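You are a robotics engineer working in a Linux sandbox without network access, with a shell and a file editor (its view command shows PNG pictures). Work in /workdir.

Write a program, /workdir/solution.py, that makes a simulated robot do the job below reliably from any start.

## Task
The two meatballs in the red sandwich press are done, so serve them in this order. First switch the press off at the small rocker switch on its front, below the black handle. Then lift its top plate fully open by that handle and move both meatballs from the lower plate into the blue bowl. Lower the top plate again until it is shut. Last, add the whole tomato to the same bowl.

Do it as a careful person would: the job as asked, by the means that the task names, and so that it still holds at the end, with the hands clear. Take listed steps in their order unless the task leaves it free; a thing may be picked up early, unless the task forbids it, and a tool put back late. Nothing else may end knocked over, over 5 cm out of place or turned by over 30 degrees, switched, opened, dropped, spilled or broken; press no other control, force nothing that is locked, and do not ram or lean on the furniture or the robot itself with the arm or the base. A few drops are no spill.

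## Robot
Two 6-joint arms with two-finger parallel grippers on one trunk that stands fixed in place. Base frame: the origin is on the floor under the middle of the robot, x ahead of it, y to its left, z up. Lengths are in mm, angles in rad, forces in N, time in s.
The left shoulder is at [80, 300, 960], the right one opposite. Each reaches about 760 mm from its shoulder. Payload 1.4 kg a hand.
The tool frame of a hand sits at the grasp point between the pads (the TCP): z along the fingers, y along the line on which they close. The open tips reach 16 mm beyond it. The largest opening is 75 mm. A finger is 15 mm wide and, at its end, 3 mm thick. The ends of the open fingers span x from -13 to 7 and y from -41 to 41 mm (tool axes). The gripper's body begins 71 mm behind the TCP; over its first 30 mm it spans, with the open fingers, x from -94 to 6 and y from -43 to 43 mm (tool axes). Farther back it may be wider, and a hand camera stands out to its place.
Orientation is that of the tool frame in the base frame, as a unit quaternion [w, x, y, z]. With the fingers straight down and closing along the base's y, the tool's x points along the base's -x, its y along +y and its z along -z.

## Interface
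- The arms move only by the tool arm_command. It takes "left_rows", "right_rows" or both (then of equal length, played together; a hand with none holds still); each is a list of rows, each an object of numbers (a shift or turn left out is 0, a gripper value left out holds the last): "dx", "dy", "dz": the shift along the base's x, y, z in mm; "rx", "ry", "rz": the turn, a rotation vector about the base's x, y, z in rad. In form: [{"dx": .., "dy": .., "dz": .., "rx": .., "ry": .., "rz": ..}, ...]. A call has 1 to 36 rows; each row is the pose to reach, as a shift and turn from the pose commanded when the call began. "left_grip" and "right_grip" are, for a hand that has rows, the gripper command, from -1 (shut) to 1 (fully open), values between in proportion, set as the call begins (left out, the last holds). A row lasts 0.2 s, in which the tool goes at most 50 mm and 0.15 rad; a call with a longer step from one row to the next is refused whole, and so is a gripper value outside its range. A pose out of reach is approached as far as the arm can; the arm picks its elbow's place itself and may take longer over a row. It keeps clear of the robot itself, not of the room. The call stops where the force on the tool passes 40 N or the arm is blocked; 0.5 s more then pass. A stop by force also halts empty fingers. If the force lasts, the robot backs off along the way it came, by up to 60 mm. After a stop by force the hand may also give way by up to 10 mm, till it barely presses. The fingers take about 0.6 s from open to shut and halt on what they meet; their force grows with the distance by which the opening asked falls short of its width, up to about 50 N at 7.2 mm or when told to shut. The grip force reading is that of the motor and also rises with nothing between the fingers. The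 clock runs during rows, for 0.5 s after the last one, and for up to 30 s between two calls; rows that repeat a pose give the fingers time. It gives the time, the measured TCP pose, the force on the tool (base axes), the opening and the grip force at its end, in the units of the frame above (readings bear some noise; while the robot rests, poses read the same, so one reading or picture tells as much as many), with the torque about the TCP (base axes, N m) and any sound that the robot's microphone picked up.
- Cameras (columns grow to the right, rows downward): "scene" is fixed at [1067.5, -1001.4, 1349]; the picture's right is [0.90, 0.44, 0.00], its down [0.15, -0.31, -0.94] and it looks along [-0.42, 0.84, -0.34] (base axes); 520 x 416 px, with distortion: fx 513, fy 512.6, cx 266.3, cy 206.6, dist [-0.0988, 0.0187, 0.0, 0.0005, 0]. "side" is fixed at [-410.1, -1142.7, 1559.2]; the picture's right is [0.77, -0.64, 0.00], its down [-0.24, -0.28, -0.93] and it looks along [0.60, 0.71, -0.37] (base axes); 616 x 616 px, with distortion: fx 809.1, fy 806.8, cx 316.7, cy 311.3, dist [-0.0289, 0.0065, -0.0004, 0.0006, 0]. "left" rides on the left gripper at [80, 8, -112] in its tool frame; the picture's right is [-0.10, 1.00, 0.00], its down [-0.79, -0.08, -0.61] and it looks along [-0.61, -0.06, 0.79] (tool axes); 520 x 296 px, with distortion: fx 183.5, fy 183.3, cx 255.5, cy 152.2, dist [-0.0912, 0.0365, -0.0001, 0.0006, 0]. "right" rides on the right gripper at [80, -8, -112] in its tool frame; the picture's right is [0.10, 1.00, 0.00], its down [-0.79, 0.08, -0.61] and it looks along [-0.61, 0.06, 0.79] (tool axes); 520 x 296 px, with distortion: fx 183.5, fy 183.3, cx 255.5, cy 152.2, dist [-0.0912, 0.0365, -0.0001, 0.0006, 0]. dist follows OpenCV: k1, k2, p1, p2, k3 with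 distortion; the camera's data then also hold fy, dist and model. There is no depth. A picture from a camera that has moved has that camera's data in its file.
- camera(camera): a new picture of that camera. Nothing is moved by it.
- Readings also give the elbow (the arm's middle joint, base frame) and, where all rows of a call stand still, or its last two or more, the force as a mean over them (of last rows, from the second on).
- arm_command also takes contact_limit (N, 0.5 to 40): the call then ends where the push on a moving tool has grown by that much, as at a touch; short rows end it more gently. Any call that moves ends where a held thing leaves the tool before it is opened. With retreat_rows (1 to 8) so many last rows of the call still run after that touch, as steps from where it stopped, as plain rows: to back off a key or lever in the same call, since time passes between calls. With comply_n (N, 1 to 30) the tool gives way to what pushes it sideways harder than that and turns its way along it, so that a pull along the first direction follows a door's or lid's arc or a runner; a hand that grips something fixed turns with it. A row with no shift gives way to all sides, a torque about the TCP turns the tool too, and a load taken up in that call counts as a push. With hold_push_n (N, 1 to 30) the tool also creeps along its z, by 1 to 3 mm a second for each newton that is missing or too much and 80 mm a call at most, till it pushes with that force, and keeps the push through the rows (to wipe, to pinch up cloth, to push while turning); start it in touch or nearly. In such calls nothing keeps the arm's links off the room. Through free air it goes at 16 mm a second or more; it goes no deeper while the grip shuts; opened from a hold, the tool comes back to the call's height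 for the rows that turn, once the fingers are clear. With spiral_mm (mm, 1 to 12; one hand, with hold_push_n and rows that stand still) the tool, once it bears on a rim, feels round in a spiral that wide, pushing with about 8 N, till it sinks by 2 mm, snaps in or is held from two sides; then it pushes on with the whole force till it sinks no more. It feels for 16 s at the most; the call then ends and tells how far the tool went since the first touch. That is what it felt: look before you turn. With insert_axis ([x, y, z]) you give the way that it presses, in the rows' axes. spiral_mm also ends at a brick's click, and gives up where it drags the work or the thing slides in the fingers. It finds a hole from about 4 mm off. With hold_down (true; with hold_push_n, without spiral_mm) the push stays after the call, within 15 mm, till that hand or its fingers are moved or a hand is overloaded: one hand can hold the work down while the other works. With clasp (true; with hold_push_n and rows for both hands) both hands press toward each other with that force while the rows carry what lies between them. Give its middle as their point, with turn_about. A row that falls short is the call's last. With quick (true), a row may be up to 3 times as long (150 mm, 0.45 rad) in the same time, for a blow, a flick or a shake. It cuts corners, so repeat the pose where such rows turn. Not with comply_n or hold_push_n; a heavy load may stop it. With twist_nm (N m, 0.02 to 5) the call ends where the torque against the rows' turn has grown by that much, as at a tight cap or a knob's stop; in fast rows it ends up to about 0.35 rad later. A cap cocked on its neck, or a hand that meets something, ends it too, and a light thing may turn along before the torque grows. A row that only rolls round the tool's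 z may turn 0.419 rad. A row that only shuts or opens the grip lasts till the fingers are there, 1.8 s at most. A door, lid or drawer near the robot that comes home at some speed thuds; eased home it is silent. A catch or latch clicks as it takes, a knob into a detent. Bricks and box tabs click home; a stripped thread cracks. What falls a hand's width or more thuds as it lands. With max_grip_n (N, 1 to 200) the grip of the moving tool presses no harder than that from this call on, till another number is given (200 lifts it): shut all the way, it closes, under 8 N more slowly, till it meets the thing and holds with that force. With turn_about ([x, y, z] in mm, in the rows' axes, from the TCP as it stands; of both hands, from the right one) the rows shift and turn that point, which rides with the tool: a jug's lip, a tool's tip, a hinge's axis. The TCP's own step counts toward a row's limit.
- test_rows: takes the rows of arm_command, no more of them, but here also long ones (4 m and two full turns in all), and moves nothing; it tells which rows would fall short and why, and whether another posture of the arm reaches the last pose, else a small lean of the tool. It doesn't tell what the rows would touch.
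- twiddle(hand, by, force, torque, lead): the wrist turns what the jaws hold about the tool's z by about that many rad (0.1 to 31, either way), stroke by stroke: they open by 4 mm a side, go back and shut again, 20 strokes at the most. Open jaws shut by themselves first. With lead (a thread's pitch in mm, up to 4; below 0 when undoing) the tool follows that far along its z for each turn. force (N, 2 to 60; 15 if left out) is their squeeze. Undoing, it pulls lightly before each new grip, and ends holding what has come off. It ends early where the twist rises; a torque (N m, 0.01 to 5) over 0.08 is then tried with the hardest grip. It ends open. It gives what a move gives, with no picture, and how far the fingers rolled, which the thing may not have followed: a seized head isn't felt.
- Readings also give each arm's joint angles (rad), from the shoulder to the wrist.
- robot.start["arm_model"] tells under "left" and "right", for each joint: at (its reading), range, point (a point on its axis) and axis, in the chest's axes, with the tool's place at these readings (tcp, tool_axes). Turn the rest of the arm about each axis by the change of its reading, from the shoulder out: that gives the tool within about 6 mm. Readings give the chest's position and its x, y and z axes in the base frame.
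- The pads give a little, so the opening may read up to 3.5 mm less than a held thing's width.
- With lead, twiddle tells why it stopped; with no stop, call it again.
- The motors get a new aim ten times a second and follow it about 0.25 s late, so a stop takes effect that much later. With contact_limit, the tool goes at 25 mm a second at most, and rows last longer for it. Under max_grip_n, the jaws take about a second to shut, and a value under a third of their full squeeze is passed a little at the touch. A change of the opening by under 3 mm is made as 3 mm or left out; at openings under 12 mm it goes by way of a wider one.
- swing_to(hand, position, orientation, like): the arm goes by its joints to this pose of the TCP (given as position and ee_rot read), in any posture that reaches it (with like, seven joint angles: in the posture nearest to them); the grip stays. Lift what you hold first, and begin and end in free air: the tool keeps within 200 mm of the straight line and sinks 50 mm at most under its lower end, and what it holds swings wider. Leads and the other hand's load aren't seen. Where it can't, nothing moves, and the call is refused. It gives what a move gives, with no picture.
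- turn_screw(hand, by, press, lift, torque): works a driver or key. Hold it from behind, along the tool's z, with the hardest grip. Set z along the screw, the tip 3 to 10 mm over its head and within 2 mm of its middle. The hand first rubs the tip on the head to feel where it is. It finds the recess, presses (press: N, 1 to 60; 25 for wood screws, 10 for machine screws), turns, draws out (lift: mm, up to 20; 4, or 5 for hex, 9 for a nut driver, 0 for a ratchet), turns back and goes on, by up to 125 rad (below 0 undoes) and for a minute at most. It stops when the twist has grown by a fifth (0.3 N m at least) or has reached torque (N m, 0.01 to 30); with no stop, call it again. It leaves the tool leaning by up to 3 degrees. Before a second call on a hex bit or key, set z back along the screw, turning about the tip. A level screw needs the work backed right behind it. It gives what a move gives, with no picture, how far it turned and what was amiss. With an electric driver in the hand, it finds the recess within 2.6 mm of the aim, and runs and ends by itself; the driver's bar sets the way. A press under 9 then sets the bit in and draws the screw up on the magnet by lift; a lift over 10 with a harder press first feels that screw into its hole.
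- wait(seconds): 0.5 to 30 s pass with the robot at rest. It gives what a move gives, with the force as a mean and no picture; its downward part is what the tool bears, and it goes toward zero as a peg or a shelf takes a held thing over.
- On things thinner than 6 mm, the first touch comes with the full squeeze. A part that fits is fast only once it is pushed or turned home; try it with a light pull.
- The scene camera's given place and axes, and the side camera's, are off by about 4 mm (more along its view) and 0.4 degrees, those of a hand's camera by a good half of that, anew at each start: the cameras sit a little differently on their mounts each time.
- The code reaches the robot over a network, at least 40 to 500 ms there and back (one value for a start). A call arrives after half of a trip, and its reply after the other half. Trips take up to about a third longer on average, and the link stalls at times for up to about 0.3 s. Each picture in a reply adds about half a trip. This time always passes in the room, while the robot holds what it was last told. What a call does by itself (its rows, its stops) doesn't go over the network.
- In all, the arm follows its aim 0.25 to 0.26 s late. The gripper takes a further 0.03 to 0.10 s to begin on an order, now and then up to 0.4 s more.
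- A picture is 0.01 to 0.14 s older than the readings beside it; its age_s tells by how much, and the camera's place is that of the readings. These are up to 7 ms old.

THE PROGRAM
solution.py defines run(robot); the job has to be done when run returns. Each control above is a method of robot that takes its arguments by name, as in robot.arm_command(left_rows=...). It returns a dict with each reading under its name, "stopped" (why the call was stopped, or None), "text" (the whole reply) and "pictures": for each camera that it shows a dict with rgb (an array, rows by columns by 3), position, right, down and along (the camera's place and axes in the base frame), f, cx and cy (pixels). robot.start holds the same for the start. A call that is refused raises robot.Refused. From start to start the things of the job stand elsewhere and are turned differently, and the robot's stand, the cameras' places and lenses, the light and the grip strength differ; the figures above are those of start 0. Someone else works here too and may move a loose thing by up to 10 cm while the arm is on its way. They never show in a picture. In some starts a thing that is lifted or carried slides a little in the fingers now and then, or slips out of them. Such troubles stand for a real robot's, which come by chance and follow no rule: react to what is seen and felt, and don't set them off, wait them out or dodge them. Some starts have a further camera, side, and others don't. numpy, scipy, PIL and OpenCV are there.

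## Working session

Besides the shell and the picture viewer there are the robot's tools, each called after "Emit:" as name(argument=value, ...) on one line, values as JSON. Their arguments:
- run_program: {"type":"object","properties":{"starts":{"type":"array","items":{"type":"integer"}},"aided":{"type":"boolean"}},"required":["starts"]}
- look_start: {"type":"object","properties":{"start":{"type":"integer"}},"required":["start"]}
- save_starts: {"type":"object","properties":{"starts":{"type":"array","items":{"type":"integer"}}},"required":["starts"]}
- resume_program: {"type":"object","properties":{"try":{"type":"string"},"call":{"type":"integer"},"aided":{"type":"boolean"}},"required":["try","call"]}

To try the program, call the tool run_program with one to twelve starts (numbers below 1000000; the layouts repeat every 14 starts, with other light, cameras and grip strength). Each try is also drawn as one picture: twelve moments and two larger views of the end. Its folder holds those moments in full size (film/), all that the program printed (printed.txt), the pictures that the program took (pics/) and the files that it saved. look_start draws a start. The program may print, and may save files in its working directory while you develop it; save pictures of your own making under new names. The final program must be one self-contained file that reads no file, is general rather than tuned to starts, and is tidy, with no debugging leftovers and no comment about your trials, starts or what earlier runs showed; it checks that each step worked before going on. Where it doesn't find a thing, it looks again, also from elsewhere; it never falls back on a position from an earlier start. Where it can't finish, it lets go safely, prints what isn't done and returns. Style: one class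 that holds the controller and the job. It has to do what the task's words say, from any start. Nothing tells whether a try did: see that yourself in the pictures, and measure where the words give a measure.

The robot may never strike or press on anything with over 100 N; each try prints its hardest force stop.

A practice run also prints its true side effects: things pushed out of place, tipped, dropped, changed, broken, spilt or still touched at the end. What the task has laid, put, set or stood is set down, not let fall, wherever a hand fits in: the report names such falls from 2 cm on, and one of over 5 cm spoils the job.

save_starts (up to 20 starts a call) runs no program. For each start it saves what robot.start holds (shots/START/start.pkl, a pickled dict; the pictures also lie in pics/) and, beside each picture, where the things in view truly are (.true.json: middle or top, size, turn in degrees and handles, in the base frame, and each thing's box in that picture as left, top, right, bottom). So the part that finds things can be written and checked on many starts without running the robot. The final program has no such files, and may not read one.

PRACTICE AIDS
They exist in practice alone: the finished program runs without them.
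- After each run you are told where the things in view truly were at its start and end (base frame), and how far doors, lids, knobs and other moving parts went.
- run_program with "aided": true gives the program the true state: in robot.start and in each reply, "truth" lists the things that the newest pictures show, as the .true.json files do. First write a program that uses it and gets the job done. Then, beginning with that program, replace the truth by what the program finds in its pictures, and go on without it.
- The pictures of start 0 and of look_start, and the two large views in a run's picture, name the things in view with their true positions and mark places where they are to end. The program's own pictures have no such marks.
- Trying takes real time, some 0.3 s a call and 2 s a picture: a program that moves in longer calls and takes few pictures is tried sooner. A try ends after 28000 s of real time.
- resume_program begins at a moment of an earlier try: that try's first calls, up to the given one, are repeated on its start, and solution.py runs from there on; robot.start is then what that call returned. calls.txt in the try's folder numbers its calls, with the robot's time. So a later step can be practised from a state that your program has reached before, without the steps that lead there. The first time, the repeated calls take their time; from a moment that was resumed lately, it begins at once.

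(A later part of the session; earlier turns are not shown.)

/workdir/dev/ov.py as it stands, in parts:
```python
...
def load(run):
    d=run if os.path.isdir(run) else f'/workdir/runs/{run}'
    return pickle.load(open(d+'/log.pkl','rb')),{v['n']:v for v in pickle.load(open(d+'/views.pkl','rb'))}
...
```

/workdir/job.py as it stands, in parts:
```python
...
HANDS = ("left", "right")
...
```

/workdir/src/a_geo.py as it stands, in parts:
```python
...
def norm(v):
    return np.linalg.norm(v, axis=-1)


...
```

```bash
cd /workdir/dev; python3 - <<'E'
from ov import *
np.set_printoptions(precision=2,suppress=True,linewidth=200)
L,V=load('031_start59')
n,k,o=L[153]; print(o['text']); print({a:b for a,b in o.items() if a not in('pictures','truth','text')}.keys())
print(np.array([list(r.values()) for r in k['left_rows']]))
print(L[151][2]['left_joint angles'],L[151][2]['left_elbow'])
print(np.array([list(r.values()) for r in L[155][1]['left_rows']])[[0,1,-1]])
import glob
# every big miss in the logs
for d in sorted(glob.glob('/workdir/runs/02[7-9]*')+glob.glob('/workdir/runs/03*')):
    ls=open(d+'/debug.txt').read().split('\n')
    for i,l in enumerate(ls):
        if l.startswith('    MISS') and norm(np.array(l.split()[-3:],float))>16: print(d[-11:],ls[i-1][:70],l)
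E
```

```text
clock: 237.1
left_position: [326.4, 86.9, 827.0]
left_ee_rot: [0.372, 0.375, 0.67, 0.522]
left_contact_force: [0.1, -0.3, -2.3]
left_ft_torque: [0.0, -0.06, -0.02]
left_grip_width: 74.9
left_finger_force: 0.1
left_joint angles: [1.166, 0.834, 0.0, 1.915, 0.593, 2.958, 0.311]
left_elbow: [145.1, 102.0, 1136.9]
left hand out of reach, approached as far as the arm can: row 2 (row 2: the arm would meet the robot's body; short by 8.0 mm and 0.035 rad)
right_position: [357.2, -414.5, 993.1]
right_ee_rot: [0.211, 0.178, 0.96, -0.045]
right_contact_force: [2.0, -0.9, 0.1]
right_ft_torque: [-0.06, 0.04, 0.02]
right_grip_width: 74.9
right_finger_force: 0.0
right_joint angles: [-0.361, -0.056, 0.0, 1.843, 0.92, 1.583, 0.002]
right_elbow: [65.0, -302.1, 1224.0]
left joints allow a turn about the tool's z of: [0.0, -1.745]
chest position: [0.0, 0.0, 959.9]
chest axes: [[1.0, 0.0, 0.0], [0.0, 1.0, 0.0], [0.0, 0.0, 1.0]]
dict_keys(['stopped', 'clock', 'left_position', 'left_ee_rot', 'left_contact_force', 'left_ft_torque', 'left_grip_width', 'left_finger_force', 'left_joint angles', 'left_elbow', 'left hand out of reach, approached as far as the arm can', 'right_position', 'right_ee_rot', 'right_contact_force', 'right_ft_torque', 'right_grip_width', 'right_finger_force', 'right_joint angles', 'right_elbow', "left joints allow a turn about the tool's z of", 'chest position', 'chest axes'])
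[[  -5.51   -2.61    7.7    -0.04    0.     -0.01]
 [ -15.39  -11.26   14.95   -0.1     0.02   -0.03]
 [ -31.89  -23.01   25.88   -0.2     0.04   -0.05]
 [ -50.31  -33.05   36.84   -0.29    0.06   -0.07]
 [ -70.52  -41.13   47.81   -0.39    0.1    -0.08]
 [ -92.32  -46.98   58.75   -0.48    0.13   -0.1 ]
 [-115.49  -50.34   69.65   -0.57    0.18   -0.1 ]
 [-139.75  -50.99   80.43   -0.66    0.23   -0.1 ]
 [-164.78  -48.7    91.07   -0.74    0.28   -0.1 ]
 [-181.71  -45.45   98.04   -0.8     0.32   -0.09]
 [-190.19  -43.28  101.48   -0.82    0.34   -0.09]]
[1.136, 0.885, 0.0, 1.878, 0.583, 2.985, 0.283] [154.1, 97.2, 1127.0]
[[  4.42   2.45   9.72   0.04  -0.01   0.01]
 [  5.27   0.46  32.95   0.04  -0.01   0.01]
 [ 30.25 339.09 163.87  -1.35   0.23   0.92]]
027_start30 [35] t=59.7 left n=24 p=[299.3  99.3 878. ] F=[2.8 2.6 5.6] w=54.0 f=0     MISS left travel 232 bend 1.64 held 0 1.5 -3.4 26.0
027_start30 [159] t=260.9 left n=19 p=[326.3  88.9 829.6] F=[ 1.2 -3.7 -3.7] w=74.     MISS left travel 261 bend 1.60 held 0 67.5 106.6 -200.6
027_start34 [157] t=265.0 left n=17 p=[324.9  25.2 846.4] F=[ 0.3 -4.3 -1.4] w=75.     MISS left travel 172 bend 1.40 held 0 75.6 64.6 -99.7
028_start30 [40] t=62.2 left n=24 p=[300.9  98.4 875. ] F=[2.9 0.2 4.8] w=54.0 f=0     MISS left travel 234 bend 1.65 held 0 3.5 -3.7 23.1
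031_start49 [80] t=128.9 right n=8 p=[554.3  25.9 887.3] F=[-1.4 -1.  -2.9] w=32.0     MISS right line 70 bend 0.65 held 1 -5.2 -4.4 -17.1
031_start52 [163] t=263.6 left n=11 p=[240.1  41.9 877.3] F=[-1.2 -1.3 -0.6] w=75.     MISS left travel 218 bend 1.71 held 0 90.9 -4.7 -38.6
031_start59 [114] look side [(280, 0.97)] lid=100.4 (true 100.0, sw -7.0) cpu 0.1     MISS right travel 351 bend 1.42 held 1 2.1 -0.5 18.3
031_start59 [153] t=237.1 left n=11 p=[326.4  86.9 827. ] F=[ 0.1 -0.3 -2.3] w=74.     MISS left travel 219 bend 1.67 held 0 180.3 38.5 -93.5
```

View /workdir/runs/031_start59/film.png

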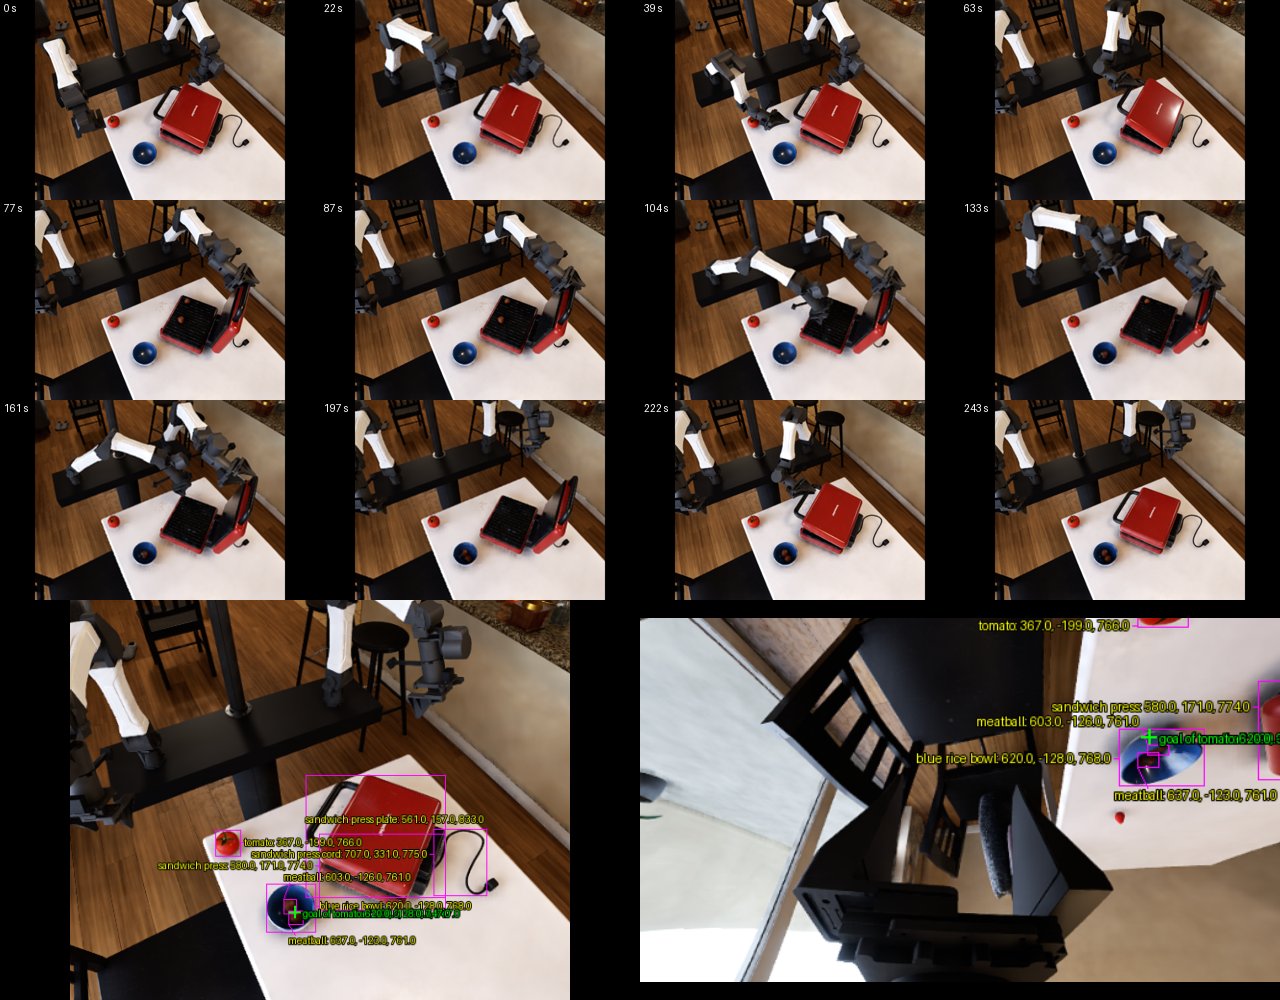

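```bash
cd /workdir; grep -H "out of reach" runs/01[6-9]*/debug.txt runs/02*/debug.txt runs/03*/debug.txt | sed 's/runs\///; s/\/debug.txt//; s/F=.*out of reach, approached as far as the arm can://; s/left joints allow.*//; s/right joints allow.*//' | cut -c1-210
```

```text
(no output)
```

```bash
cd /workdir/dev; python3 - <<'E'
from ov import *
np.set_printoptions(precision=2,suppress=True,linewidth=200)
import glob
for d in sorted(glob.glob('/workdir/runs/01[6-9]*')+glob.glob('/workdir/runs/02*')+glob.glob('/workdir/runs/03*')):
    if not os.path.exists(d+'/log.pkl'): continue
    L=pickle.load(open(d+'/log.pkl','rb'))
    for i,(n,k,o) in enumerate(L):
        for key in o:
            if 'reach' in key: h=key.split()[0]; print(d[-11:],i,h,len(k.get(h+'_rows',[])),np.array(o[h+'_position']).round(),o[h+'_grip_width'],str(o[key])[:150])
print([k for k in L[0][2] if k not in('pictures',)])
print({k:v for k,v in L[0][2]['arm_model'].items() if k not in HANDS}, L[0][2]['arm_model']['left'].keys())
E
```

```text
/016_start1 140 left 17 [316.  98. 878.] 74.5 row 16 (row 16: the arm would meet the robot's body; short by 7.0 mm and 0.052 rad)
016_start13 170 left 8 [384.  49. 816.] 54.8 row 8 (row 8: the arm would meet the robot's body; short by 5.0 mm and 0.0 rad)
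/016_start2 36 left 23 [304.  98. 872.] 75.1 row 23 (row 23: the arm would meet the robot's body; short by 11.0 mm and 0.0 rad)
/016_start2 145 left 8 [327. 106. 813.] 55.1 row 4 (row 4: the arm would meet the robot's body; short by 4.0 mm and 0.0 rad)
/016_start2 148 left 16 [326.  88. 833.] 75.1 row 4 (row 4: the arm would meet the robot's body; short by 8.0 mm and 0.07 rad)
/016_start9 98 left 8 [ 727.  282. 1089.] 55.1 row 6 (row 6: the arm would meet the other arm; short by 4.0 mm and 0.0 rad)
017_start11 146 left 17 [314.  98. 881.] 74.9 row 16 (row 16: the arm would meet the robot's body; short by 8.0 mm and 0.052 rad)
017_start15 146 left 17 [316. 101. 880.] 74.5 row 16 (row 16: the arm would meet the robot's body; short by 9.0 mm and 0.07 rad)
017_start24 142 left 17 [325.  71. 830.] 74.6 row 5 (row 5: the arm would meet the robot's body; short by 12.0 mm and 0.122 rad)
017_start27 156 left 8 [384.  55. 816.] 54.5 row 8 (row 8: the arm would meet the robot's body; short by 7.0 mm and 0.0 rad)
/017_start6 147 left 17 [325.  25. 839.] 74.9 row 5 (row 5: the arm would meet the robot's body; short by 4.0 mm and 0.052 rad)
/017_start7 157 left 17 [315.  89. 881.] 75.1 row 16 (row 16: the arm would meet the robot's body; short by 10.0 mm and 0.07 rad)
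024_start23 166 left 16 [307. 134. 881.] 74.9 row 14 (row 14: the arm would meet the robot's body; short by 18.0 mm and 0.087 rad)
024_start30 54 left 21 [300. 106. 874.] 75.0 row 21 (row 21: the arm would meet the robot's body; short by 14.0 mm and 0.0 rad)
024_start30 173 left 8 [328. 105. 812.] 55.0 row 5 (row 5: the arm would meet the robot's body; short by 14.0 mm and 0.0 rad)
024_start30 176 left 19 [326.  92. 826.] 75.0 row 3 (row 3: the arm would meet the robot's body; short by 11.0 mm and 0.07 rad)
024_start30 178 left 23 [326.  92. 826.] 75.0 row 1 (row 1: the arm would meet the robot's body; short by 14.0 mm and 0.017 rad)
024_start31 150 left 11 [329.  85. 819.] 75.0 row 1 (row 1: the arm would meet the robot's body; short by 6.0 mm and 0.017 rad)
024_start33 165 left 17 [326.  78. 828.] 75.0 row 5 (row 5: the arm would meet the robot's body; short by 11.0 mm and 0.14 rad)
024_start34 159 left 17 [326.  24. 846.] 75.0 row 6 (row 6: the arm would meet the robot's body; short by 11.0 mm and 0.122 rad)
024_start35 152 left 17 [315.  93. 878.] 74.9 row 16 (row 16: the arm would meet the robot's body; short by 8.0 mm and 0.052 rad)
024_start36 147 left 16 [320. 126. 882.] 74.6 row 14 (row 14: the arm would meet the robot's body; short by 10.0 mm and 0.087 rad)
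025_start37 184 left 8 [387.  57. 821.] 54.4 row 8 (row 8: the arm would meet the robot's body; short by 5.0 mm and 0.0 rad)
025_start38 178 left 15 [324.  84. 824.] 74.8 row 3 (row 3: the arm would meet the robot's body; short by 5.0 mm and 0.052 rad)
025_start44 11 right 13 [388. -52. 822.] 0.0 row 12 (row 12: the arm would meet the robot's body; short by 19.0 mm and 0.017 rad)
025_start44 35 right 5 [398. -51. 817.] 0.0 row 5 (row 5: the arm would meet the robot's body; short by 8.0 mm and 0.0 rad)
025_start44 186 left 8 [327. 116. 818.] 54.0 row 4 (row 4: the arm would meet the robot's body; short by 6.0 mm and 0.0 rad)
025_start44 189 left 14 [327. 115. 819.] 75.2 row 1 (row 1: the arm would meet the robot's body; short by 7.0 mm and 0.035 rad)
025_start44 191 left 26 [327. 115. 819.] 75.2 row 1 (row 1: the arm would meet the robot's body; short by 12.0 mm and 0.017 rad)
025_start46 176 left 13 [324.  84. 831.] 75.0 row 2 (row 2: the arm would meet the robot's body; short by 6.0 mm and 0.035 rad)
027_start23 159 left 17 [318. 102. 876.] 74.5 row 16 (row 16: the arm would meet the robot's body; short by 9.0 mm and 0.07 rad)
027_start30 35 left 24 [299.  99. 878.] 54.0 row 23 (row 23: the arm would meet the robot's body; short by 9.0 mm and 0.0 rad)
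027_start30 54 left 7 [ 652.  340. 1093.] 21.2 row 6 (row 6: the arm can't take that pose from this posture; short by 4.0 mm and 0.0 rad)
027_start30 156 left 8 [326. 106. 812.] 54.0 row 5 (row 5: the arm would meet the robot's body; short by 14.0 mm and 0.0 rad)
027_start30 159 left 19 [326.  89. 830.] 74.8 row 4 (row 4: the arm would meet the robot's body; short by 7.0 mm and 0.07 rad)
027_start34 157 left 17 [325.  25. 846.] 75.0 row 6 (row 6: the arm would meet the robot's body; short by 10.0 mm and 0.122 rad)
027_start37 152 left 17 [316. 101. 879.] 74.5 row 16 (row 16: the arm would meet the robot's body; short by 11.0 mm and 0.087 rad)
028_start23 161 left 17 [318. 101. 876.] 74.9 row 16 (row 16: the arm would meet the robot's body; short by 9.0 mm and 0.07 rad)
028_start30 40 left 24 [301.  98. 875.] 54.0 row 23 (row 23: the arm would meet the robot's body; short by 9.0 mm and 0.0 rad)
028_start30 161 left 8 [328. 105. 812.] 54.0 row 5 (row 5: the arm would meet the robot's body; short by 13.0 mm and 0.0 rad)
031_start49 160 left 17 [317.  97. 873.] 75.0 row 16 (row 16: the arm would meet the robot's body; short by 9.0 mm and 0.07 rad)
031_start51 165 left 17 [316. 103. 876.] 75.0 row 16 (row 16: the arm would meet the robot's body; short by 9.0 mm and 0.07 rad)
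031_start52 163 left 11 [240.  42. 877.] 75.0 row 7 (row 7: the arm would meet the robot's body; short by 21.0 mm and 0.087 rad)
031_start59 153 left 11 [326.  87. 827.] 74.9 row 2 (row 2: the arm would meet the robot's body; short by 8.0 mm and 0.035 rad)
['stopped', 'text', 'clock', 'left_position', 'left_ee_rot', 'left_contact_force', 'left_ft_torque', 'left_grip_width', 'left_finger_force', 'left_joint angles', 'left_elbow', 'right_position', 'right_ee_rot', 'right_contact_force', 'right_ft_torque', 'right_grip_width', 'right_finger_force', 'right_joint angles', 'right_elbow', 'chest position', 'chest axes', 'truth', 'arm_model']
{} dict_keys(['at', 'range', 'point', 'axis', 'slides', 'tcp', 'tool_axes'])
```

```bash
cd /workdir; ls; wc -l src/*.py; cat src/b_ctl.py
```

```text
__pycache__
build.sh
dev
job.py
pics
runs
shots
solution.py
src
src_v1
src_v2
src_v3
src_v4
src_v5
src_v6
start0
tools
v
  508 src/a_geo.py
  589 src/b_ctl.py
  443 src/c_job.py
 1540 total
class Server:
    """The controller and the job. The left hand works the lid, the right hand does the rest."""

    def __init__(self, robot):
        self.robot, self.reading = robot, robot.start
        self.arms = {hand: arm_of(robot.start, hand) for hand in HANDS}
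        self.angles = {hand: arm["at"] for hand, arm in self.arms.items()}  # as read
        self.aims = dict(self.angles)  # as commanded
        self.leads = {hand: np.zeros(6) for hand in HANDS}  # the part of the aims that only overcomes friction
        self.mounts = {hand: np.linalg.inv(arm["tool"]) @ self.given_pose(robot.start["pictures"][hand])
                       for hand, arm in self.arms.items()}
        self.fixed_cameras = [name for name in ("scene", "side") if name in robot.start["pictures"]]
        self.state = np.zeros(STATES)
        self.state[2], self.state[LID_ANGLE] = USUAL_TABLE, AJAR
        self.cov = np.diag(np.r_[1, 1, 1, 1, 0.03, READING_ERROR, READING_ERROR,
                                 np.tile([0.007, 0.007, 0.007, 4, 4, 4], 2), np.full(6, 2.2)] ** 2)
        self.press_found = False
        self.things = {}  # the middle of each loose thing, where it was last seen
        self.spreads = {}  # the covariances of those places
        self.mistakes = []  # places where the thing that is being sought turned out not to be
        self.hand = "right"  # the hand at work; the other one is parked or steadies the lid
        self.held, self.hold = None, None  # what it holds, and where in the tool that is
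        self.taken_from = None
        self.lid_aim = None  # the lid angle that the left hand is aimed at, while it holds the bar
        self.random = np.random.default_rng(0)

    # ---- What is known ----

    @staticmethod
    def given_pose(picture):
        return frame_of_axes([picture[key] for key in ("right", "down", "along")], picture["position"])

    def joints(self, hand):
        return self.angles[hand] + self.state[ERROR[hand]]

    def tool(self, hand):
        return tool_pose(self.arms[hand], self.joints(hand))

    def width(self, hand):
        return self.reading[f"{hand}_grip_width"]

    def on_handle(self, hand):
        return hand == "left" and self.lid_aim is not None

    def press(self):
        return press_pose(self.state)

    def mount(self, hand, state):
        return frame(at=state[MOUNT[hand]]) @ self.mounts[hand]

    def camera_pose(self, view, state):
        name, error = view["name"], state[ERROR[view["name"]]]
        if name in HANDS:
            return tool_pose(self.arms[name], view["joints"] + error) @ self.mount(name, state)
        return frame(turn(error[:3]) @ view["given"][:3, :3], view["given"][:3, 3] + error[3:])

    def doubt(self, index, spread):
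        """Makes some of the filter's states less certain."""
        self.cov[index, index] += np.square(spread)

    # ---- Seeing ----

    def view_of(self, camera, picture):
        """A picture with its colour maps and the pixels that the robot covers."""
        view = dict(picture, name=camera, given=self.given_pose(picture), aligned=False)
        view["level"], view["has"] = colour_maps(view["rgb"])
        covered = np.zeros(view["rgb"].shape[:2], np.uint8)
        if camera in HANDS:
            read = view["given"] @ np.linalg.inv(self.mounts[camera])
            view["joints"] = self.angles[camera] = inverse(self.arms[camera], read)[0]
            covered |= self.gripper_mask(view, camera, self.width(camera))
        pose = self.camera_pose(view, self.state)
        for hand in set(HANDS) - {camera}:
            centres, radii = arm_spheres(self.arms[hand], self.joints(hand), hand_spheres(hand, self.width(hand)))
            for centre, radius in zip(within(pose, centres), radii):
                if centre[2] > 0.4 * norm(centre):
                    pixel = np.rint(project(view, centre)).astype(int).tolist()
                    cv2.circle(covered, pixel, int(view["f"] * (radius + 8) / centre[2]), 1, -1)
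        view["robot"] = covered > 0
        return view

    def gripper_mask(self, view, hand, width):
        """The pixels that a hand covers in its own camera."""
        mount = self.mount(hand, self.state)
        mask = hull_mask(view, within(mount, grid((8, -94), (-45, 45), (-62, -101))), 4)
        for side, pair in itertools.product((-1, 1), zip(FINGER, FINGER[1:])):
            corners = [(x, side * (width / 2 + y), z) for z, far, thick in pair for x in (7.5, far) for y in (0, thick)]
            mask |= hull_mask(view, within(mount, np.array(corners)), 3)
        return mask

    def things_mask(self, view, names):
        """The pixels that these loose things cover."""
        pose, mask = self.camera_pose(view, self.state), np.zeros_like(view["robot"])
        for name in names:
            centre = self.held_place() if name == self.held else self.things[name]
            mask |= hull_mask(view, within(pose, centre + round_surface(name)), 3)
        return mask

    def fit_press(self, view, prior, cov, guess=None):
        def model(state):
            eye = within(press_pose(state), self.camera_pose(view, state)[:3, 3])
            points, normals, colours, on_lid = press_edges(state[LID_ANGLE], eye)

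            def place(other, out):
                moved = points + out * normals
                moved[on_lid] = apply(lid_pose(other[LID_ANGLE] - state[LID_ANGLE]), moved[on_lid])
                return within(self.camera_pose(view, other), apply(press_pose(other), moved))
            return colours, place

        hidden = view["robot"] | self.things_mask(view, self.things)
        free = np.r_[PRESS, LID_ANGLE, ERROR[view["name"]], MOUNT.get(view["name"], PRESS[:0])]
        return fit_edges(view, hidden, model, prior, cov, free, guess)

    def align(self, view):
        """Corrects the filter by the press's edges in a picture, from ever wider guesses if need be."""
        state, cov, matches, share = self.fit_press(view, self.state, self.cov)
        wide, error = self.cov.copy(), ERROR[view["name"]]
        for _ in range(0 if share >= 0.5 else 8 if matches else 3):
            wide[error, error] += 0.012 ** 2 * (view["name"] in HANDS)
            fit = self.fit_press(view, self.state, wide, self.random.multivariate_normal(self.state, wide))
            if fit[2] >= max(40, matches) and fit[3] >= 0.6:
                state, cov, matches, share = fit
                break
        view["aligned"] = matches >= 25 and share >= 0.4
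        if view["aligned"]:
            self.state, self.cov = state, cov

    def align_fingers(self, view):
        """Corrects a hand camera's place on the hand by where it sees the open fingers."""
        hand = view["name"]
        points, normals = finger_edges(self.width(hand))

        def model(_):
            return (np.full(len(points), DARK),
                    lambda state, out: within(self.mount(hand, state), points + out * normals))

        state, cov, matches, _ = fit_edges(view, np.zeros_like(view["robot"]), model, self.state, self.cov,
                                           MOUNT[hand], noise=4)
        if matches >= 30:
            self.state, self.cov = state, cov

    def look(self, camera):
        if camera in HANDS and elbow_bend(self.arms[camera], self.angles[camera]) < STRETCHED:
            self.take_in(camera, self.robot.wait(seconds=1))
        view = self.view_of(camera, self.robot.camera(camera=camera)["pictures"][camera])
        if camera in HANDS and self.width(camera) > WIDEST - 1 and not self.held:
            self.align_fingers(view)
        if self.press_found:
            self.align(view)
        return view

    def search_press(self, view):
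        """Looks for the press at every large red patch of a picture, turned every way."""
        camera, guesses = self.camera_pose(view, self.state), []
        eye, red = camera[:3, 3], view["has"][RED] & ~view["robot"]
        places = grid(np.arange(200, 1000, 25), np.arange(-600, 601, 25), [USUAL_TABLE + 80])
        pixels = project(view, within(camera, places[:, None] + grid(*[(-70, -25, 25, 70)] * 2, (-40, 30))))
        redness = pick_pixels(red, pixels, False).mean(1) * (norm(places - eye) > 150)
        for _ in range(2):
            middle = places[redness.argmax()]
            if redness.max() < 0.15:
                break
            redness[norm(places - middle) < 250] = 0
            along_sight = (middle - eye) / min(middle[2] - eye[2], -150) * np.array([-60, -30, 0, 30, 60])[:, None]
            around = grid(*[np.arange(-105, 106, 15)] * 2, [0])
            origins = (middle - 80 * UP + along_sight[:, None] + around).reshape(-1, 3)
            for yaw in np.radians(np.arange(0, 360, 10)):
                pose = frame(spin(UP, yaw), middle - 80 * UP)
                points, normals, colours, _ = press_edges(self.state[LID_ANGLE], within(pose, eye), 22)
                hits = []
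                for out in (-9, 9):
                    pixels = project(view, within(camera, origins[:, None] + (points + out * normals) @ pose[:3, :3].T))
                    hit = np.where(colours == RED, *(pick_pixels(view["has"][k], pixels, False) for k in (RED, DARK)))
                    hits.append(np.where(pick_pixels(view["robot"], pixels, True), 0.3, hit))
                score = (hits[0] * (1 - hits[1])).mean(1)
                guesses.append((score.max(), *origins[score.argmax()], yaw))
        cov, fits = self.cov.copy(), []
        cov[PRESS], cov[:, PRESS] = 0, 0
        cov[PRESS, PRESS] = np.square([20, 20, 20, 0.1])
        for guess in sorted(guesses, reverse=True)[:6]:
            fits.append(self.fit_press(view, np.r_[guess[1:], self.state[len(PRESS):]], cov))
        state, cov, matches, share = max(fits, key=lambda fit: fit[2] * fit[3], default=(None, None, 0, 0))
        if matches >= 90 and share >= 0.55:
            self.state, self.cov, self.press_found = state, cov, True
        return self.press_found

    def cover(self, view, name):
        """The pixels where something else may hide a thing, or be taken for it."""
        camera = self.camera_pose(view, self.state)
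        others = self.things_mask(view, set(self.things) - {name, "bowl"})
        hidden = view["robot"] | others & ~(view["has"][BLUE] & (name == "bowl"))
        if name != "bowl" and "bowl" in self.things:
            wall = within(camera, self.things["bowl"] + round_surface("bowl"))
            hidden |= hull_mask(view, wall, 0) & ~hull_mask(view, wall[-48:], 0)
        for part in (press_parts(self.state[LID_ANGLE])[key] for key in ("base", "lid") if name == "tomato"):
            corners = apply(self.press() @ part[0], grid(*[(-1, 1)] * 3) * (part[1] + 0.8 * part[2]))
            hidden |= hull_mask(view, within(camera, np.linspace(corners[:, None], corners, 8).reshape(-1, 3)), 2)
        return hidden

    def fit_round(self, view, name, place, spread):
        """A thing's middle and its covariance, if the picture has its outline and colour near a place, or None."""
        kind, camera, hidden = kind_of(name), self.camera_pose(view, self.state), self.cover(view, name)

        def model(state):
            points, normals = round_edges(kind, state[:3], camera[:3, 3])
            return (np.full(len(points), SHAPES[kind][0]),
                    lambda other, out: within(camera, other[:3] + points + (other[3] + out) * normals))

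        prior, cov = np.append(place, 0), block_diag(spread, SWELL[kind] ** 2)
        state, cov, matches, share = fit_edges(view, hidden, model, prior, cov, range(4), roughness=ROUGHNESS[kind])
        place, swell = state[:3], state[3]
        if matches < 12 or share < 0.45 or swell < -3 or blob_scores(view, hidden, camera, kind, place[None])[0] < 0.35:
            return None
        return place, cov[:2, :2] + np.eye(2) * (1 + 0.008 * norm(place - camera[:3, 3])) ** 2

    def measure(self, view, name, place, spread):
        """Notes a resting thing's place if the picture shows it near a place with this covariance."""
        on_plate = name in MEATBALLS and not self.in_bowl(place)
        found = self.fit_round(view, name, place, block_diag(spread, (1.5 if on_plate else 3.5) ** 2))
        if found:
            for content in self.served() if name == "bowl" else ():
                self.things[content] = self.things[content] + found[0] - self.things[name]
            self.things[name], self.spreads[name] = found
        return bool(found)

    def see_held(self, view):
        """Corrects where in the hand the held thing is."""
        tool = self.tool(self.hand)
        found = self.fit_round(view, self.held, self.held_place(), tool[:3, :3] * (16, 2, 16) @ tool[:3, :3].T)
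        if found:
            self.hold = within(tool, found[0]) * (1, 0, 1)

    def spot(self, view, name, places):
        """Notes a thing's place if the picture shows it at one of these."""
        camera = self.camera_pose(view, self.state)
        scores, pale, _ = blob_scores(view, self.cover(view, name), camera, kind_of(name), places)
        scores[unit(camera[:3, 3] - places)[:, 2] < 0.17] = 0  # too flat a view to tell how far it is
        scores[(places[:, 2] < self.state[2] + BALL + 1) & (pale < 0.65)] = 0  # not on the table top
        scores -= 0.3 * sum(norm(places - mistake) < 30 for mistake in self.mistakes)
        places, scores = places[scores > 0.55], scores[scores > 0.55]
        scores *= self.past_press(camera[:3, 3], places)
        if not scores.any():
            return False
        best = places[(scores > scores.max() - 0.07) & (norm(places - places[scores.argmax()]) < size_of(name)[0])]
        return self.measure(view, name, best.mean(0), 64 * np.eye(2))

    def past_press(self, eye, places):
        """Which places are not behind the press, as seen from the eye."""
        eye, places, parts = within(self.press(), eye), within(self.press(), places), press_parts(self.state[LID_ANGLE])
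        return np.min([ray_gap(parts[name], eye, unit(places - eye), 0, norm(places - eye))
                       for name in ("base", "lid")], 0) > 0

    def resting_height(self, name, places, beneath=()):
        """How high the middle of a thing lies at these places: on the table, the plate, the bowl or things in it."""
        radius, height = size_of(name)
        heights = np.full(len(places), self.state[2] + height)
        if name == "bowl":
            return heights
        x, y, _ = within(self.press(), places).T
        heights[(np.abs(x) < PLATE_X) & (y > PLATE_FRONT) & (y < PLATE_BACK)] += PLATE_TOP
        if "bowl" in self.things:
            out, steps = norm((places - self.things["bowl"])[:, :2]), np.arange(0, 50, 2)
            gaps = bowl_gap(grid(steps, [0], np.arange(60, -24, -1) + radius - height)).reshape(len(steps), -1)
            heights[out < 48] = self.things["bowl"][2] + np.interp(out[out < 48], steps, 60 - (gaps < radius).argmax(1))
< truncated lines 288-345 >
...lf.fixed_cameras])

    # ---- Planning ----

    def solve(self, hand, tools, margin=0.0):
        """The joint angles for tool pose(s), and whether the arm can take them with this margin."""
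        arm = self.arms[hand]
        joints, spare = inverse(arm, tools)
        read = joints - self.state[ERROR[hand]]
        inside = ((read > arm["range"][:, 0] + margin) & (read < arm["range"][:, 1] - margin)).all(-1)
        return joints, inside & (spare > 0.3) & (elbow_bend(arm, read) > 0.24 + margin)

    def room(self, hand, joints, width, ignore=(), lid_angle=None):
        """The least distance of the arm, the hand and what it holds from everything else."""
        spheres = hand_spheres(hand, width)
        if self.held and hand == self.hand and "held" not in ignore:
            spheres = np.vstack([spheres, (*self.hold, size_of(self.held)[0])])
        centres, radii = arm_spheres(self.arms[hand], joints, spheres)
        gap, on_press = centres[..., 2] - self.state[2], within(self.press(), centres)
        if self.press_found:
            near = box_gap(box((-150, -195, 0), (150, 240, 385), 0), on_press) < radii + 50
            parts = press_parts(self.state[LID_ANGLE] if lid_angle is None else lid_angle)
            gap[near] = np.min([gap[near]] + [box_gap(parts[name], on_press[near]) for name in parts
                                              if name not in ignore], 0)
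        for name in set(self.things) - {self.held, *ignore}:
            away = norm(centres - self.things[name]) - size_of(name)[0]
            if name == "bowl":
                near = away < radii + 50
                away[near] = bowl_gap(centres[near] - self.things[name])
            gap = np.minimum(gap, away)
        other = HANDS[hand == "left"]
        others, sizes = arm_spheres(self.arms[other], self.joints(other), hand_spheres(other, WIDEST)[::4])
        apart = (cdist(centres.reshape(-1, 3), others) - sizes).min(1).reshape(gap.shape) - ARMS_APART
        return (np.minimum(gap, apart) - radii).min(-1)

    def route(self, hand, goal, width):
        """The shortest of some paths to these joint angles that keeps its distance from everything."""
        arm, start, vias = self.arms[hand], self.joints(hand), []
        for tool in tool_pose(arm, np.array([start, goal])):
            inward = unit((arm["point"][0] - tool[:3, 3]) * (1, 1, 0))
            shifts = grid((0, 30, 70, 120, 190), (0, 50, 110), (0, 50))[1:] @ [UP, inward, -tool[:3, 2]]
            joints, possible = self.solve(hand, frame(at=shifts) @ tool, 0.02)
            vias.append([[]] + [[via] for via in joints[possible]])
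        routes = [np.array([start, *a, *b, goal]) for a, b in itertools.product(*vias)]
        lever = np.array([500, 500, 400, 250, 200, 90])
        routes.sort(key=lambda route: norm(np.diff(route, axis=0) * lever).sum())
        ends, best = self.room(hand, np.array([start, goal]), width), (-np.inf, None)
        for route in routes[:12] + routes[12::max(len(routes) // 150, 1)]:
            along = np.r_[0, np.cumsum(norm(np.diff(route, axis=0) * lever) + 1e-6)]
            steps = np.union1d(np.arange(0, along[-1], 15), along)
            path = np.column_stack([np.interp(steps, along, column) for column in route.T])
            wanted = np.minimum(np.minimum(ends[0] - 2 + 0.1 * steps, ends[1] - 2 + 0.1 * (along[-1] - steps)), 22)
            slack = (self.room(hand, path, width) - wanted).min()
            if slack > best[0]:
                best = slack, path
            if slack >= 0:
                break
        if best[0] < -8:
            raise RuntimeError(f"no free way for the {hand} hand")
        return best[1]

    def search(self, low, high, merit):
        """The parameters within bounds that have the most merit, and that merit, by differential evolution."""
        options = self.random.uniform(low, high, (1500, len(low)))
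        merits = merit(options)
        best = np.argsort(-merits)[:80]
        options, merits = options[best], merits[best]
        for _ in range(40):
            leader = options[np.argsort(-merits)[self.random.integers(16, size=80)]]
            a, b = self.random.permutation(options), self.random.permutation(options)
            trials = np.clip(options + self.random.uniform(0.3, 0.9, (80, 1)) * (leader - options + a - b), low, high)
            tried = merit(trials)
            options, merits = np.where((tried > merits)[:, None], trials, options), np.maximum(tried, merits)
        return options[merits.argmax()], merits.max()

    def room_at(self, hand, tools, width, ignore):
        """The room that an arm has at these tool poses; far below nothing where it can't take them."""
        joints, possible = self.solve(hand, tools, 0.07)
        room = np.full(len(tools), -1000.0)
        room[possible] = self.room(hand, joints[possible], width, ignore)
        return room

    def stretch(self, hand, tools):
        """By how much the elbow is straighter than is good at these tool poses."""
        arm = self.arms[hand]
        return np.maximum(STRETCHED - elbow_bend(arm, inverse(arm, tools)[0] - self.state[ERROR[hand]]), 0)

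    def heading_to(self, hand, point):
        return np.arctan2(*(point - self.arms[hand]["point"][0])[1::-1])

    # ---- Moving ----

    def make_up(self, hand, most):
        """Lets the next moves make up for what the hand is short of its aim, by at most so many mm."""
        ends = np.array([self.aims[hand], self.angles[hand] + self.leads[hand]])
        places = tool_pose(self.arms[hand], ends)[:, :3, 3]
        self.aims[hand] = ends[0] + (ends[1] - ends[0]) * most / max(norm(places[1] - places[0]), most)

    def aim_here(self, hand):
        """Notes that the robot has set the arm's aim to where it stands."""
        self.aims[hand], self.leads[hand] = self.angles[hand], np.zeros(6)

    def follow(self, hand, path, pace, **options):
        """Moves the arm along true joint angles, by at most `pace` mm a row. Returns why it stopped, if it did."""
        arm = self.arms[hand]
        tools, bend = tool_pose(arm, path), elbow_bend(arm, path - self.state[ERROR[hand]])
        needs = [norm(np.diff(tools[:, :3, 3], axis=0)) / pace + 1e-6,
                 norm(turn_between(tools[:-1], tools[1:])) / min(0.005 * pace, 0.11),
                 np.abs(np.diff(bend)) / np.interp(bend[1:], (STRETCHED, 2 * STRETCHED), (0.028, 0.25))]
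        along = np.r_[0, np.cumsum(np.max(needs, 0))]
        steps = np.r_[0, np.cumsum(np.convolve(np.ones(int(along[-1]) + 1), np.ones(2 + (along[-1] > 4))))]
        rows = np.column_stack([np.interp(steps / steps[-1] * along[-1], along, column) for column in path.T])
        heading = rows[1:] - rows[np.maximum(np.arange(1, len(rows)) - 4, 0)]
        leads = FRICTION * np.tanh(heading / 0.002)
        aims, self.leads[hand] = rows[1:] - self.state[ERROR[hand]] + leads, leads[-1]
        for part in np.array_split(aims, -(-len(aims) // 36)):
            if self.command(hand, part, **options):
                return self.reading["stopped"]
        return None

    def command(self, hand, aims, **options):
        """One call that aims the joints at each of these readings in turn. Returns why it stopped, if it did."""
        arm = self.arms[hand]
        start, tools = tool_pose(arm, self.aims[hand]), tool_pose(arm, aims)
        rows = np.column_stack([tools[:, :3, 3] - start[:3, 3], turn_between(start, tools)])
        rows = [dict(zip(("dx", "dy", "dz", "rx", "ry", "rz"), row)) for row in rows.tolist()]
        self.take_in(hand, self.robot.arm_command(**{f"{hand}_rows": rows}, **options))
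        self.aims[hand] = aims[-1]
        if self.reading["stopped"]:
            self.aim_here(hand)
        return self.reading["stopped"]

    def take_in(self, hand, reading):
        """Notes a reading. The more the arm has moved, the less is known of its errors."""
        angles = np.array(reading[f"{hand}_joint angles"])[JOINTS]
        self.doubt(ERROR[hand], 0.001 + 0.007 * np.sqrt(np.abs(angles - self.angles[hand]).max()))
        self.reading, self.angles[hand] = reading, angles

    def grip(self, hand, width, force=200, rows=3):
        """Sets the fingers' opening, with the arm at rest."""
        self.command(hand, np.tile(self.aims[hand], (rows, 1)), max_grip_n=force,
                     **{f"{hand}_grip": float(np.clip(2 * width / WIDEST - 1, -1, 1))})

    def release(self, hand, width):
        """Lets go of what a hand holds."""
        self.grip(hand, width)
        self.aim_here(hand)
        if self.on_handle(hand):
            self.lid_aim = None
        else:
            self.held = None

    def nudge(self, hand, shift):
        """Shifts the hand's aim a little, whatever it is touching."""
        arm = self.arms[hand]
        self.command(hand, inverse(arm, frame(at=[shift]) @ tool_pose(arm, self.aims[hand]))[0])

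    def line_to(self, hand, tool, pace=12):
        """Moves the hand straight to a pose. Returns whether it could."""
        start, shares = self.tool(hand), np.linspace(0, 1, 12)[:, None]
        path, possible = self.solve(hand, frame(turn(shares * turn_between(start, tool)) @ start[:3, :3],
                                                start[:3, 3] + shares * (tool - start)[:3, 3]))
        self.make_up(hand, 6)
        return possible[-1] and not self.follow(hand, path, pace)

    def travel(self, hand, tool, pace=36):
        """Moves the hand to a pose, around whatever is in the way. Returns whether it could."""
        goal, possible = self.solve(hand, tool)
        self.make_up(hand, 100)
        return possible and not self.follow(hand, self.route(hand, goal, self.width(hand)), pace)

    def park(self, hand):
        """Takes the hand out of the way, high and near its shoulder."""
        shoulder = self.arms[hand]["point"][1]
        yaw = 0.4 * np.sign(shoulder[1])
        self.travel(hand, frame(aim(yaw, 1.2, 0), shoulder + spin(UP, yaw) @ (290, 0, 30)))

    def work_with(self, hand):
        if self.on_handle(hand):
            self.leave_handle()
        if hand != self.hand and not self.on_handle(self.hand):
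            self.park(self.hand)
        self.hand = hand

    def look_at(self, hand, target, extent=60.0, steep=0.0):
        """Takes a picture of a place from a new, free viewpoint that has the press in sight too."""
        heading, count = self.heading_to(hand, target), 8000
        axes = aim(*self.random.uniform((heading - 0.6, 0.5, -1.8), (heading + 0.6, 1.7, 1.8), (count, 3)).T)
        offsets = self.random.uniform((-160, -170, 30 + extent), (70, 170, 110 + 2 * extent), (count, 3))
        tools = holding(axes, target, offsets)
        joints, possible = self.solve(hand, tools, 0.1)
        possible &= tools[:, 2, 3] > self.state[2] + (110 if self.press_found else 230)
        tools, joints = tools[possible][:1000], joints[possible][:1000]
        picture, cameras = self.robot.start["pictures"][hand], tools @ self.mounts[hand]
        covered = self.gripper_mask(picture, hand, self.width(hand))
        score = steep * unit(cameras[:, :3, 3] - target)[:, 2] - 0.2 * np.abs(joints - self.joints(hand)).max(1)
        score -= 2 * self.stretch(hand, tools)
        press = apply(self.press(), grid((-150, 0, 150), (-150, 0, 100), (10, 110)))
        for weight, points in ((4, target + grid(*[(-extent, 0, extent)] * 2, [0])), (self.press_found, press)):
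            pixels = project(picture, apply(np.linalg.inv(cameras), points))
            score += weight * (~pick_pixels(covered, pixels, True)).mean(1)
        best = np.argsort(-score)[:150]
        for tool in tools[best][self.room(hand, joints[best], WIDEST) > 45][:1]:
            self.travel(hand, tool)
        return self.look(hand)

    # ---- Finding things ----

    def find_press(self):
        """Finds the press, moving the arms out of the cameras' way and looking round if need be."""
        self.press_found = False
        for attempt in range(6):
            if any(self.search_press(self.look(camera)) for camera in self.fixed_cameras):
                return
            for hand in HANDS:
                if attempt == 0:
                    self.line_to(hand, frame(at=100 * UP) @ self.tool(hand), 30)
                    continue
                target = (self.random.uniform(450, 650), self.arms[hand]["point"][0, 1] / 5, USUAL_TABLE)
                if self.search_press(self.look_at(hand, np.array(target), 130)):
                    return
                self.park(hand)
        raise RuntimeError("the sandwich press was not found")

    def check_press(self):
        """Measures the lid's angle afresh, and looks for the press again if it is not where it was."""
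        for camera in self.fixed_cameras:
            view, cov = self.look(camera), self.cov.copy()
            cov[LID_ANGLE], cov[:, LID_ANGLE] = 0, 0
            cov[LID_ANGLE, LID_ANGLE] = 0.1 ** 2
            fits = [self.fit_press(view, np.where(np.arange(STATES) == LID_ANGLE, angle, self.state), cov)
                    for angle in np.linspace(SHUT, OPEN, 9)]
            state, cov, matches, share = max(fits, key=lambda fit: fit[2] * fit[3])
            if matches >= 60 and share >= 0.6:
                self.state, self.cov = state, cov
                self.notice_moves(view)
                return
        self.find_press()

    def find(self, name):
        """Finds a thing and makes sure of it from near by, with the hand at work. Returns that picture."""
        located, self.mistakes = name in self.things, []
        for attempt in range(12):
            located = located or any(self.spot_anywhere(self.look(camera), name) for camera in self.fixed_cameras)
            if not located or attempt % 4 == 3:
                target = np.array([*self.random.uniform((400, -300), (750, 300)), self.state[2]])
                located = self.spot_anywhere(self.look_at(self.hand, target, 130, steep=1), name) or located
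            if not located and attempt % 2 == 0 or name not in self.things:
                continue
            target = self.things[name]
            view = self.look_at(self.hand, target, 60 + 5 * attempt, steep=1 + 2 * self.in_bowl(target))
            located = self.confirm(view, name) or self.spot_near(view, name)
            if not located:
                self.mistakes.append(target)
            elif norm(self.things[name] - target) < 25:
                self.mistakes = []
                return view
        raise RuntimeError(f"the {kind_of(name)} was not found")

    def survey(self):
        self.find_press()
        views = [self.look(camera) for camera in self.fixed_cameras]
        for name in ("bowl", "tomato"):
            any(self.spot_anywhere(view, name) for view in views)
        self.look_at("right", apply(self.press(), (80, -100, 40)), 110)
        for name in ("bowl", "tomato"):
            self.find(name)
```

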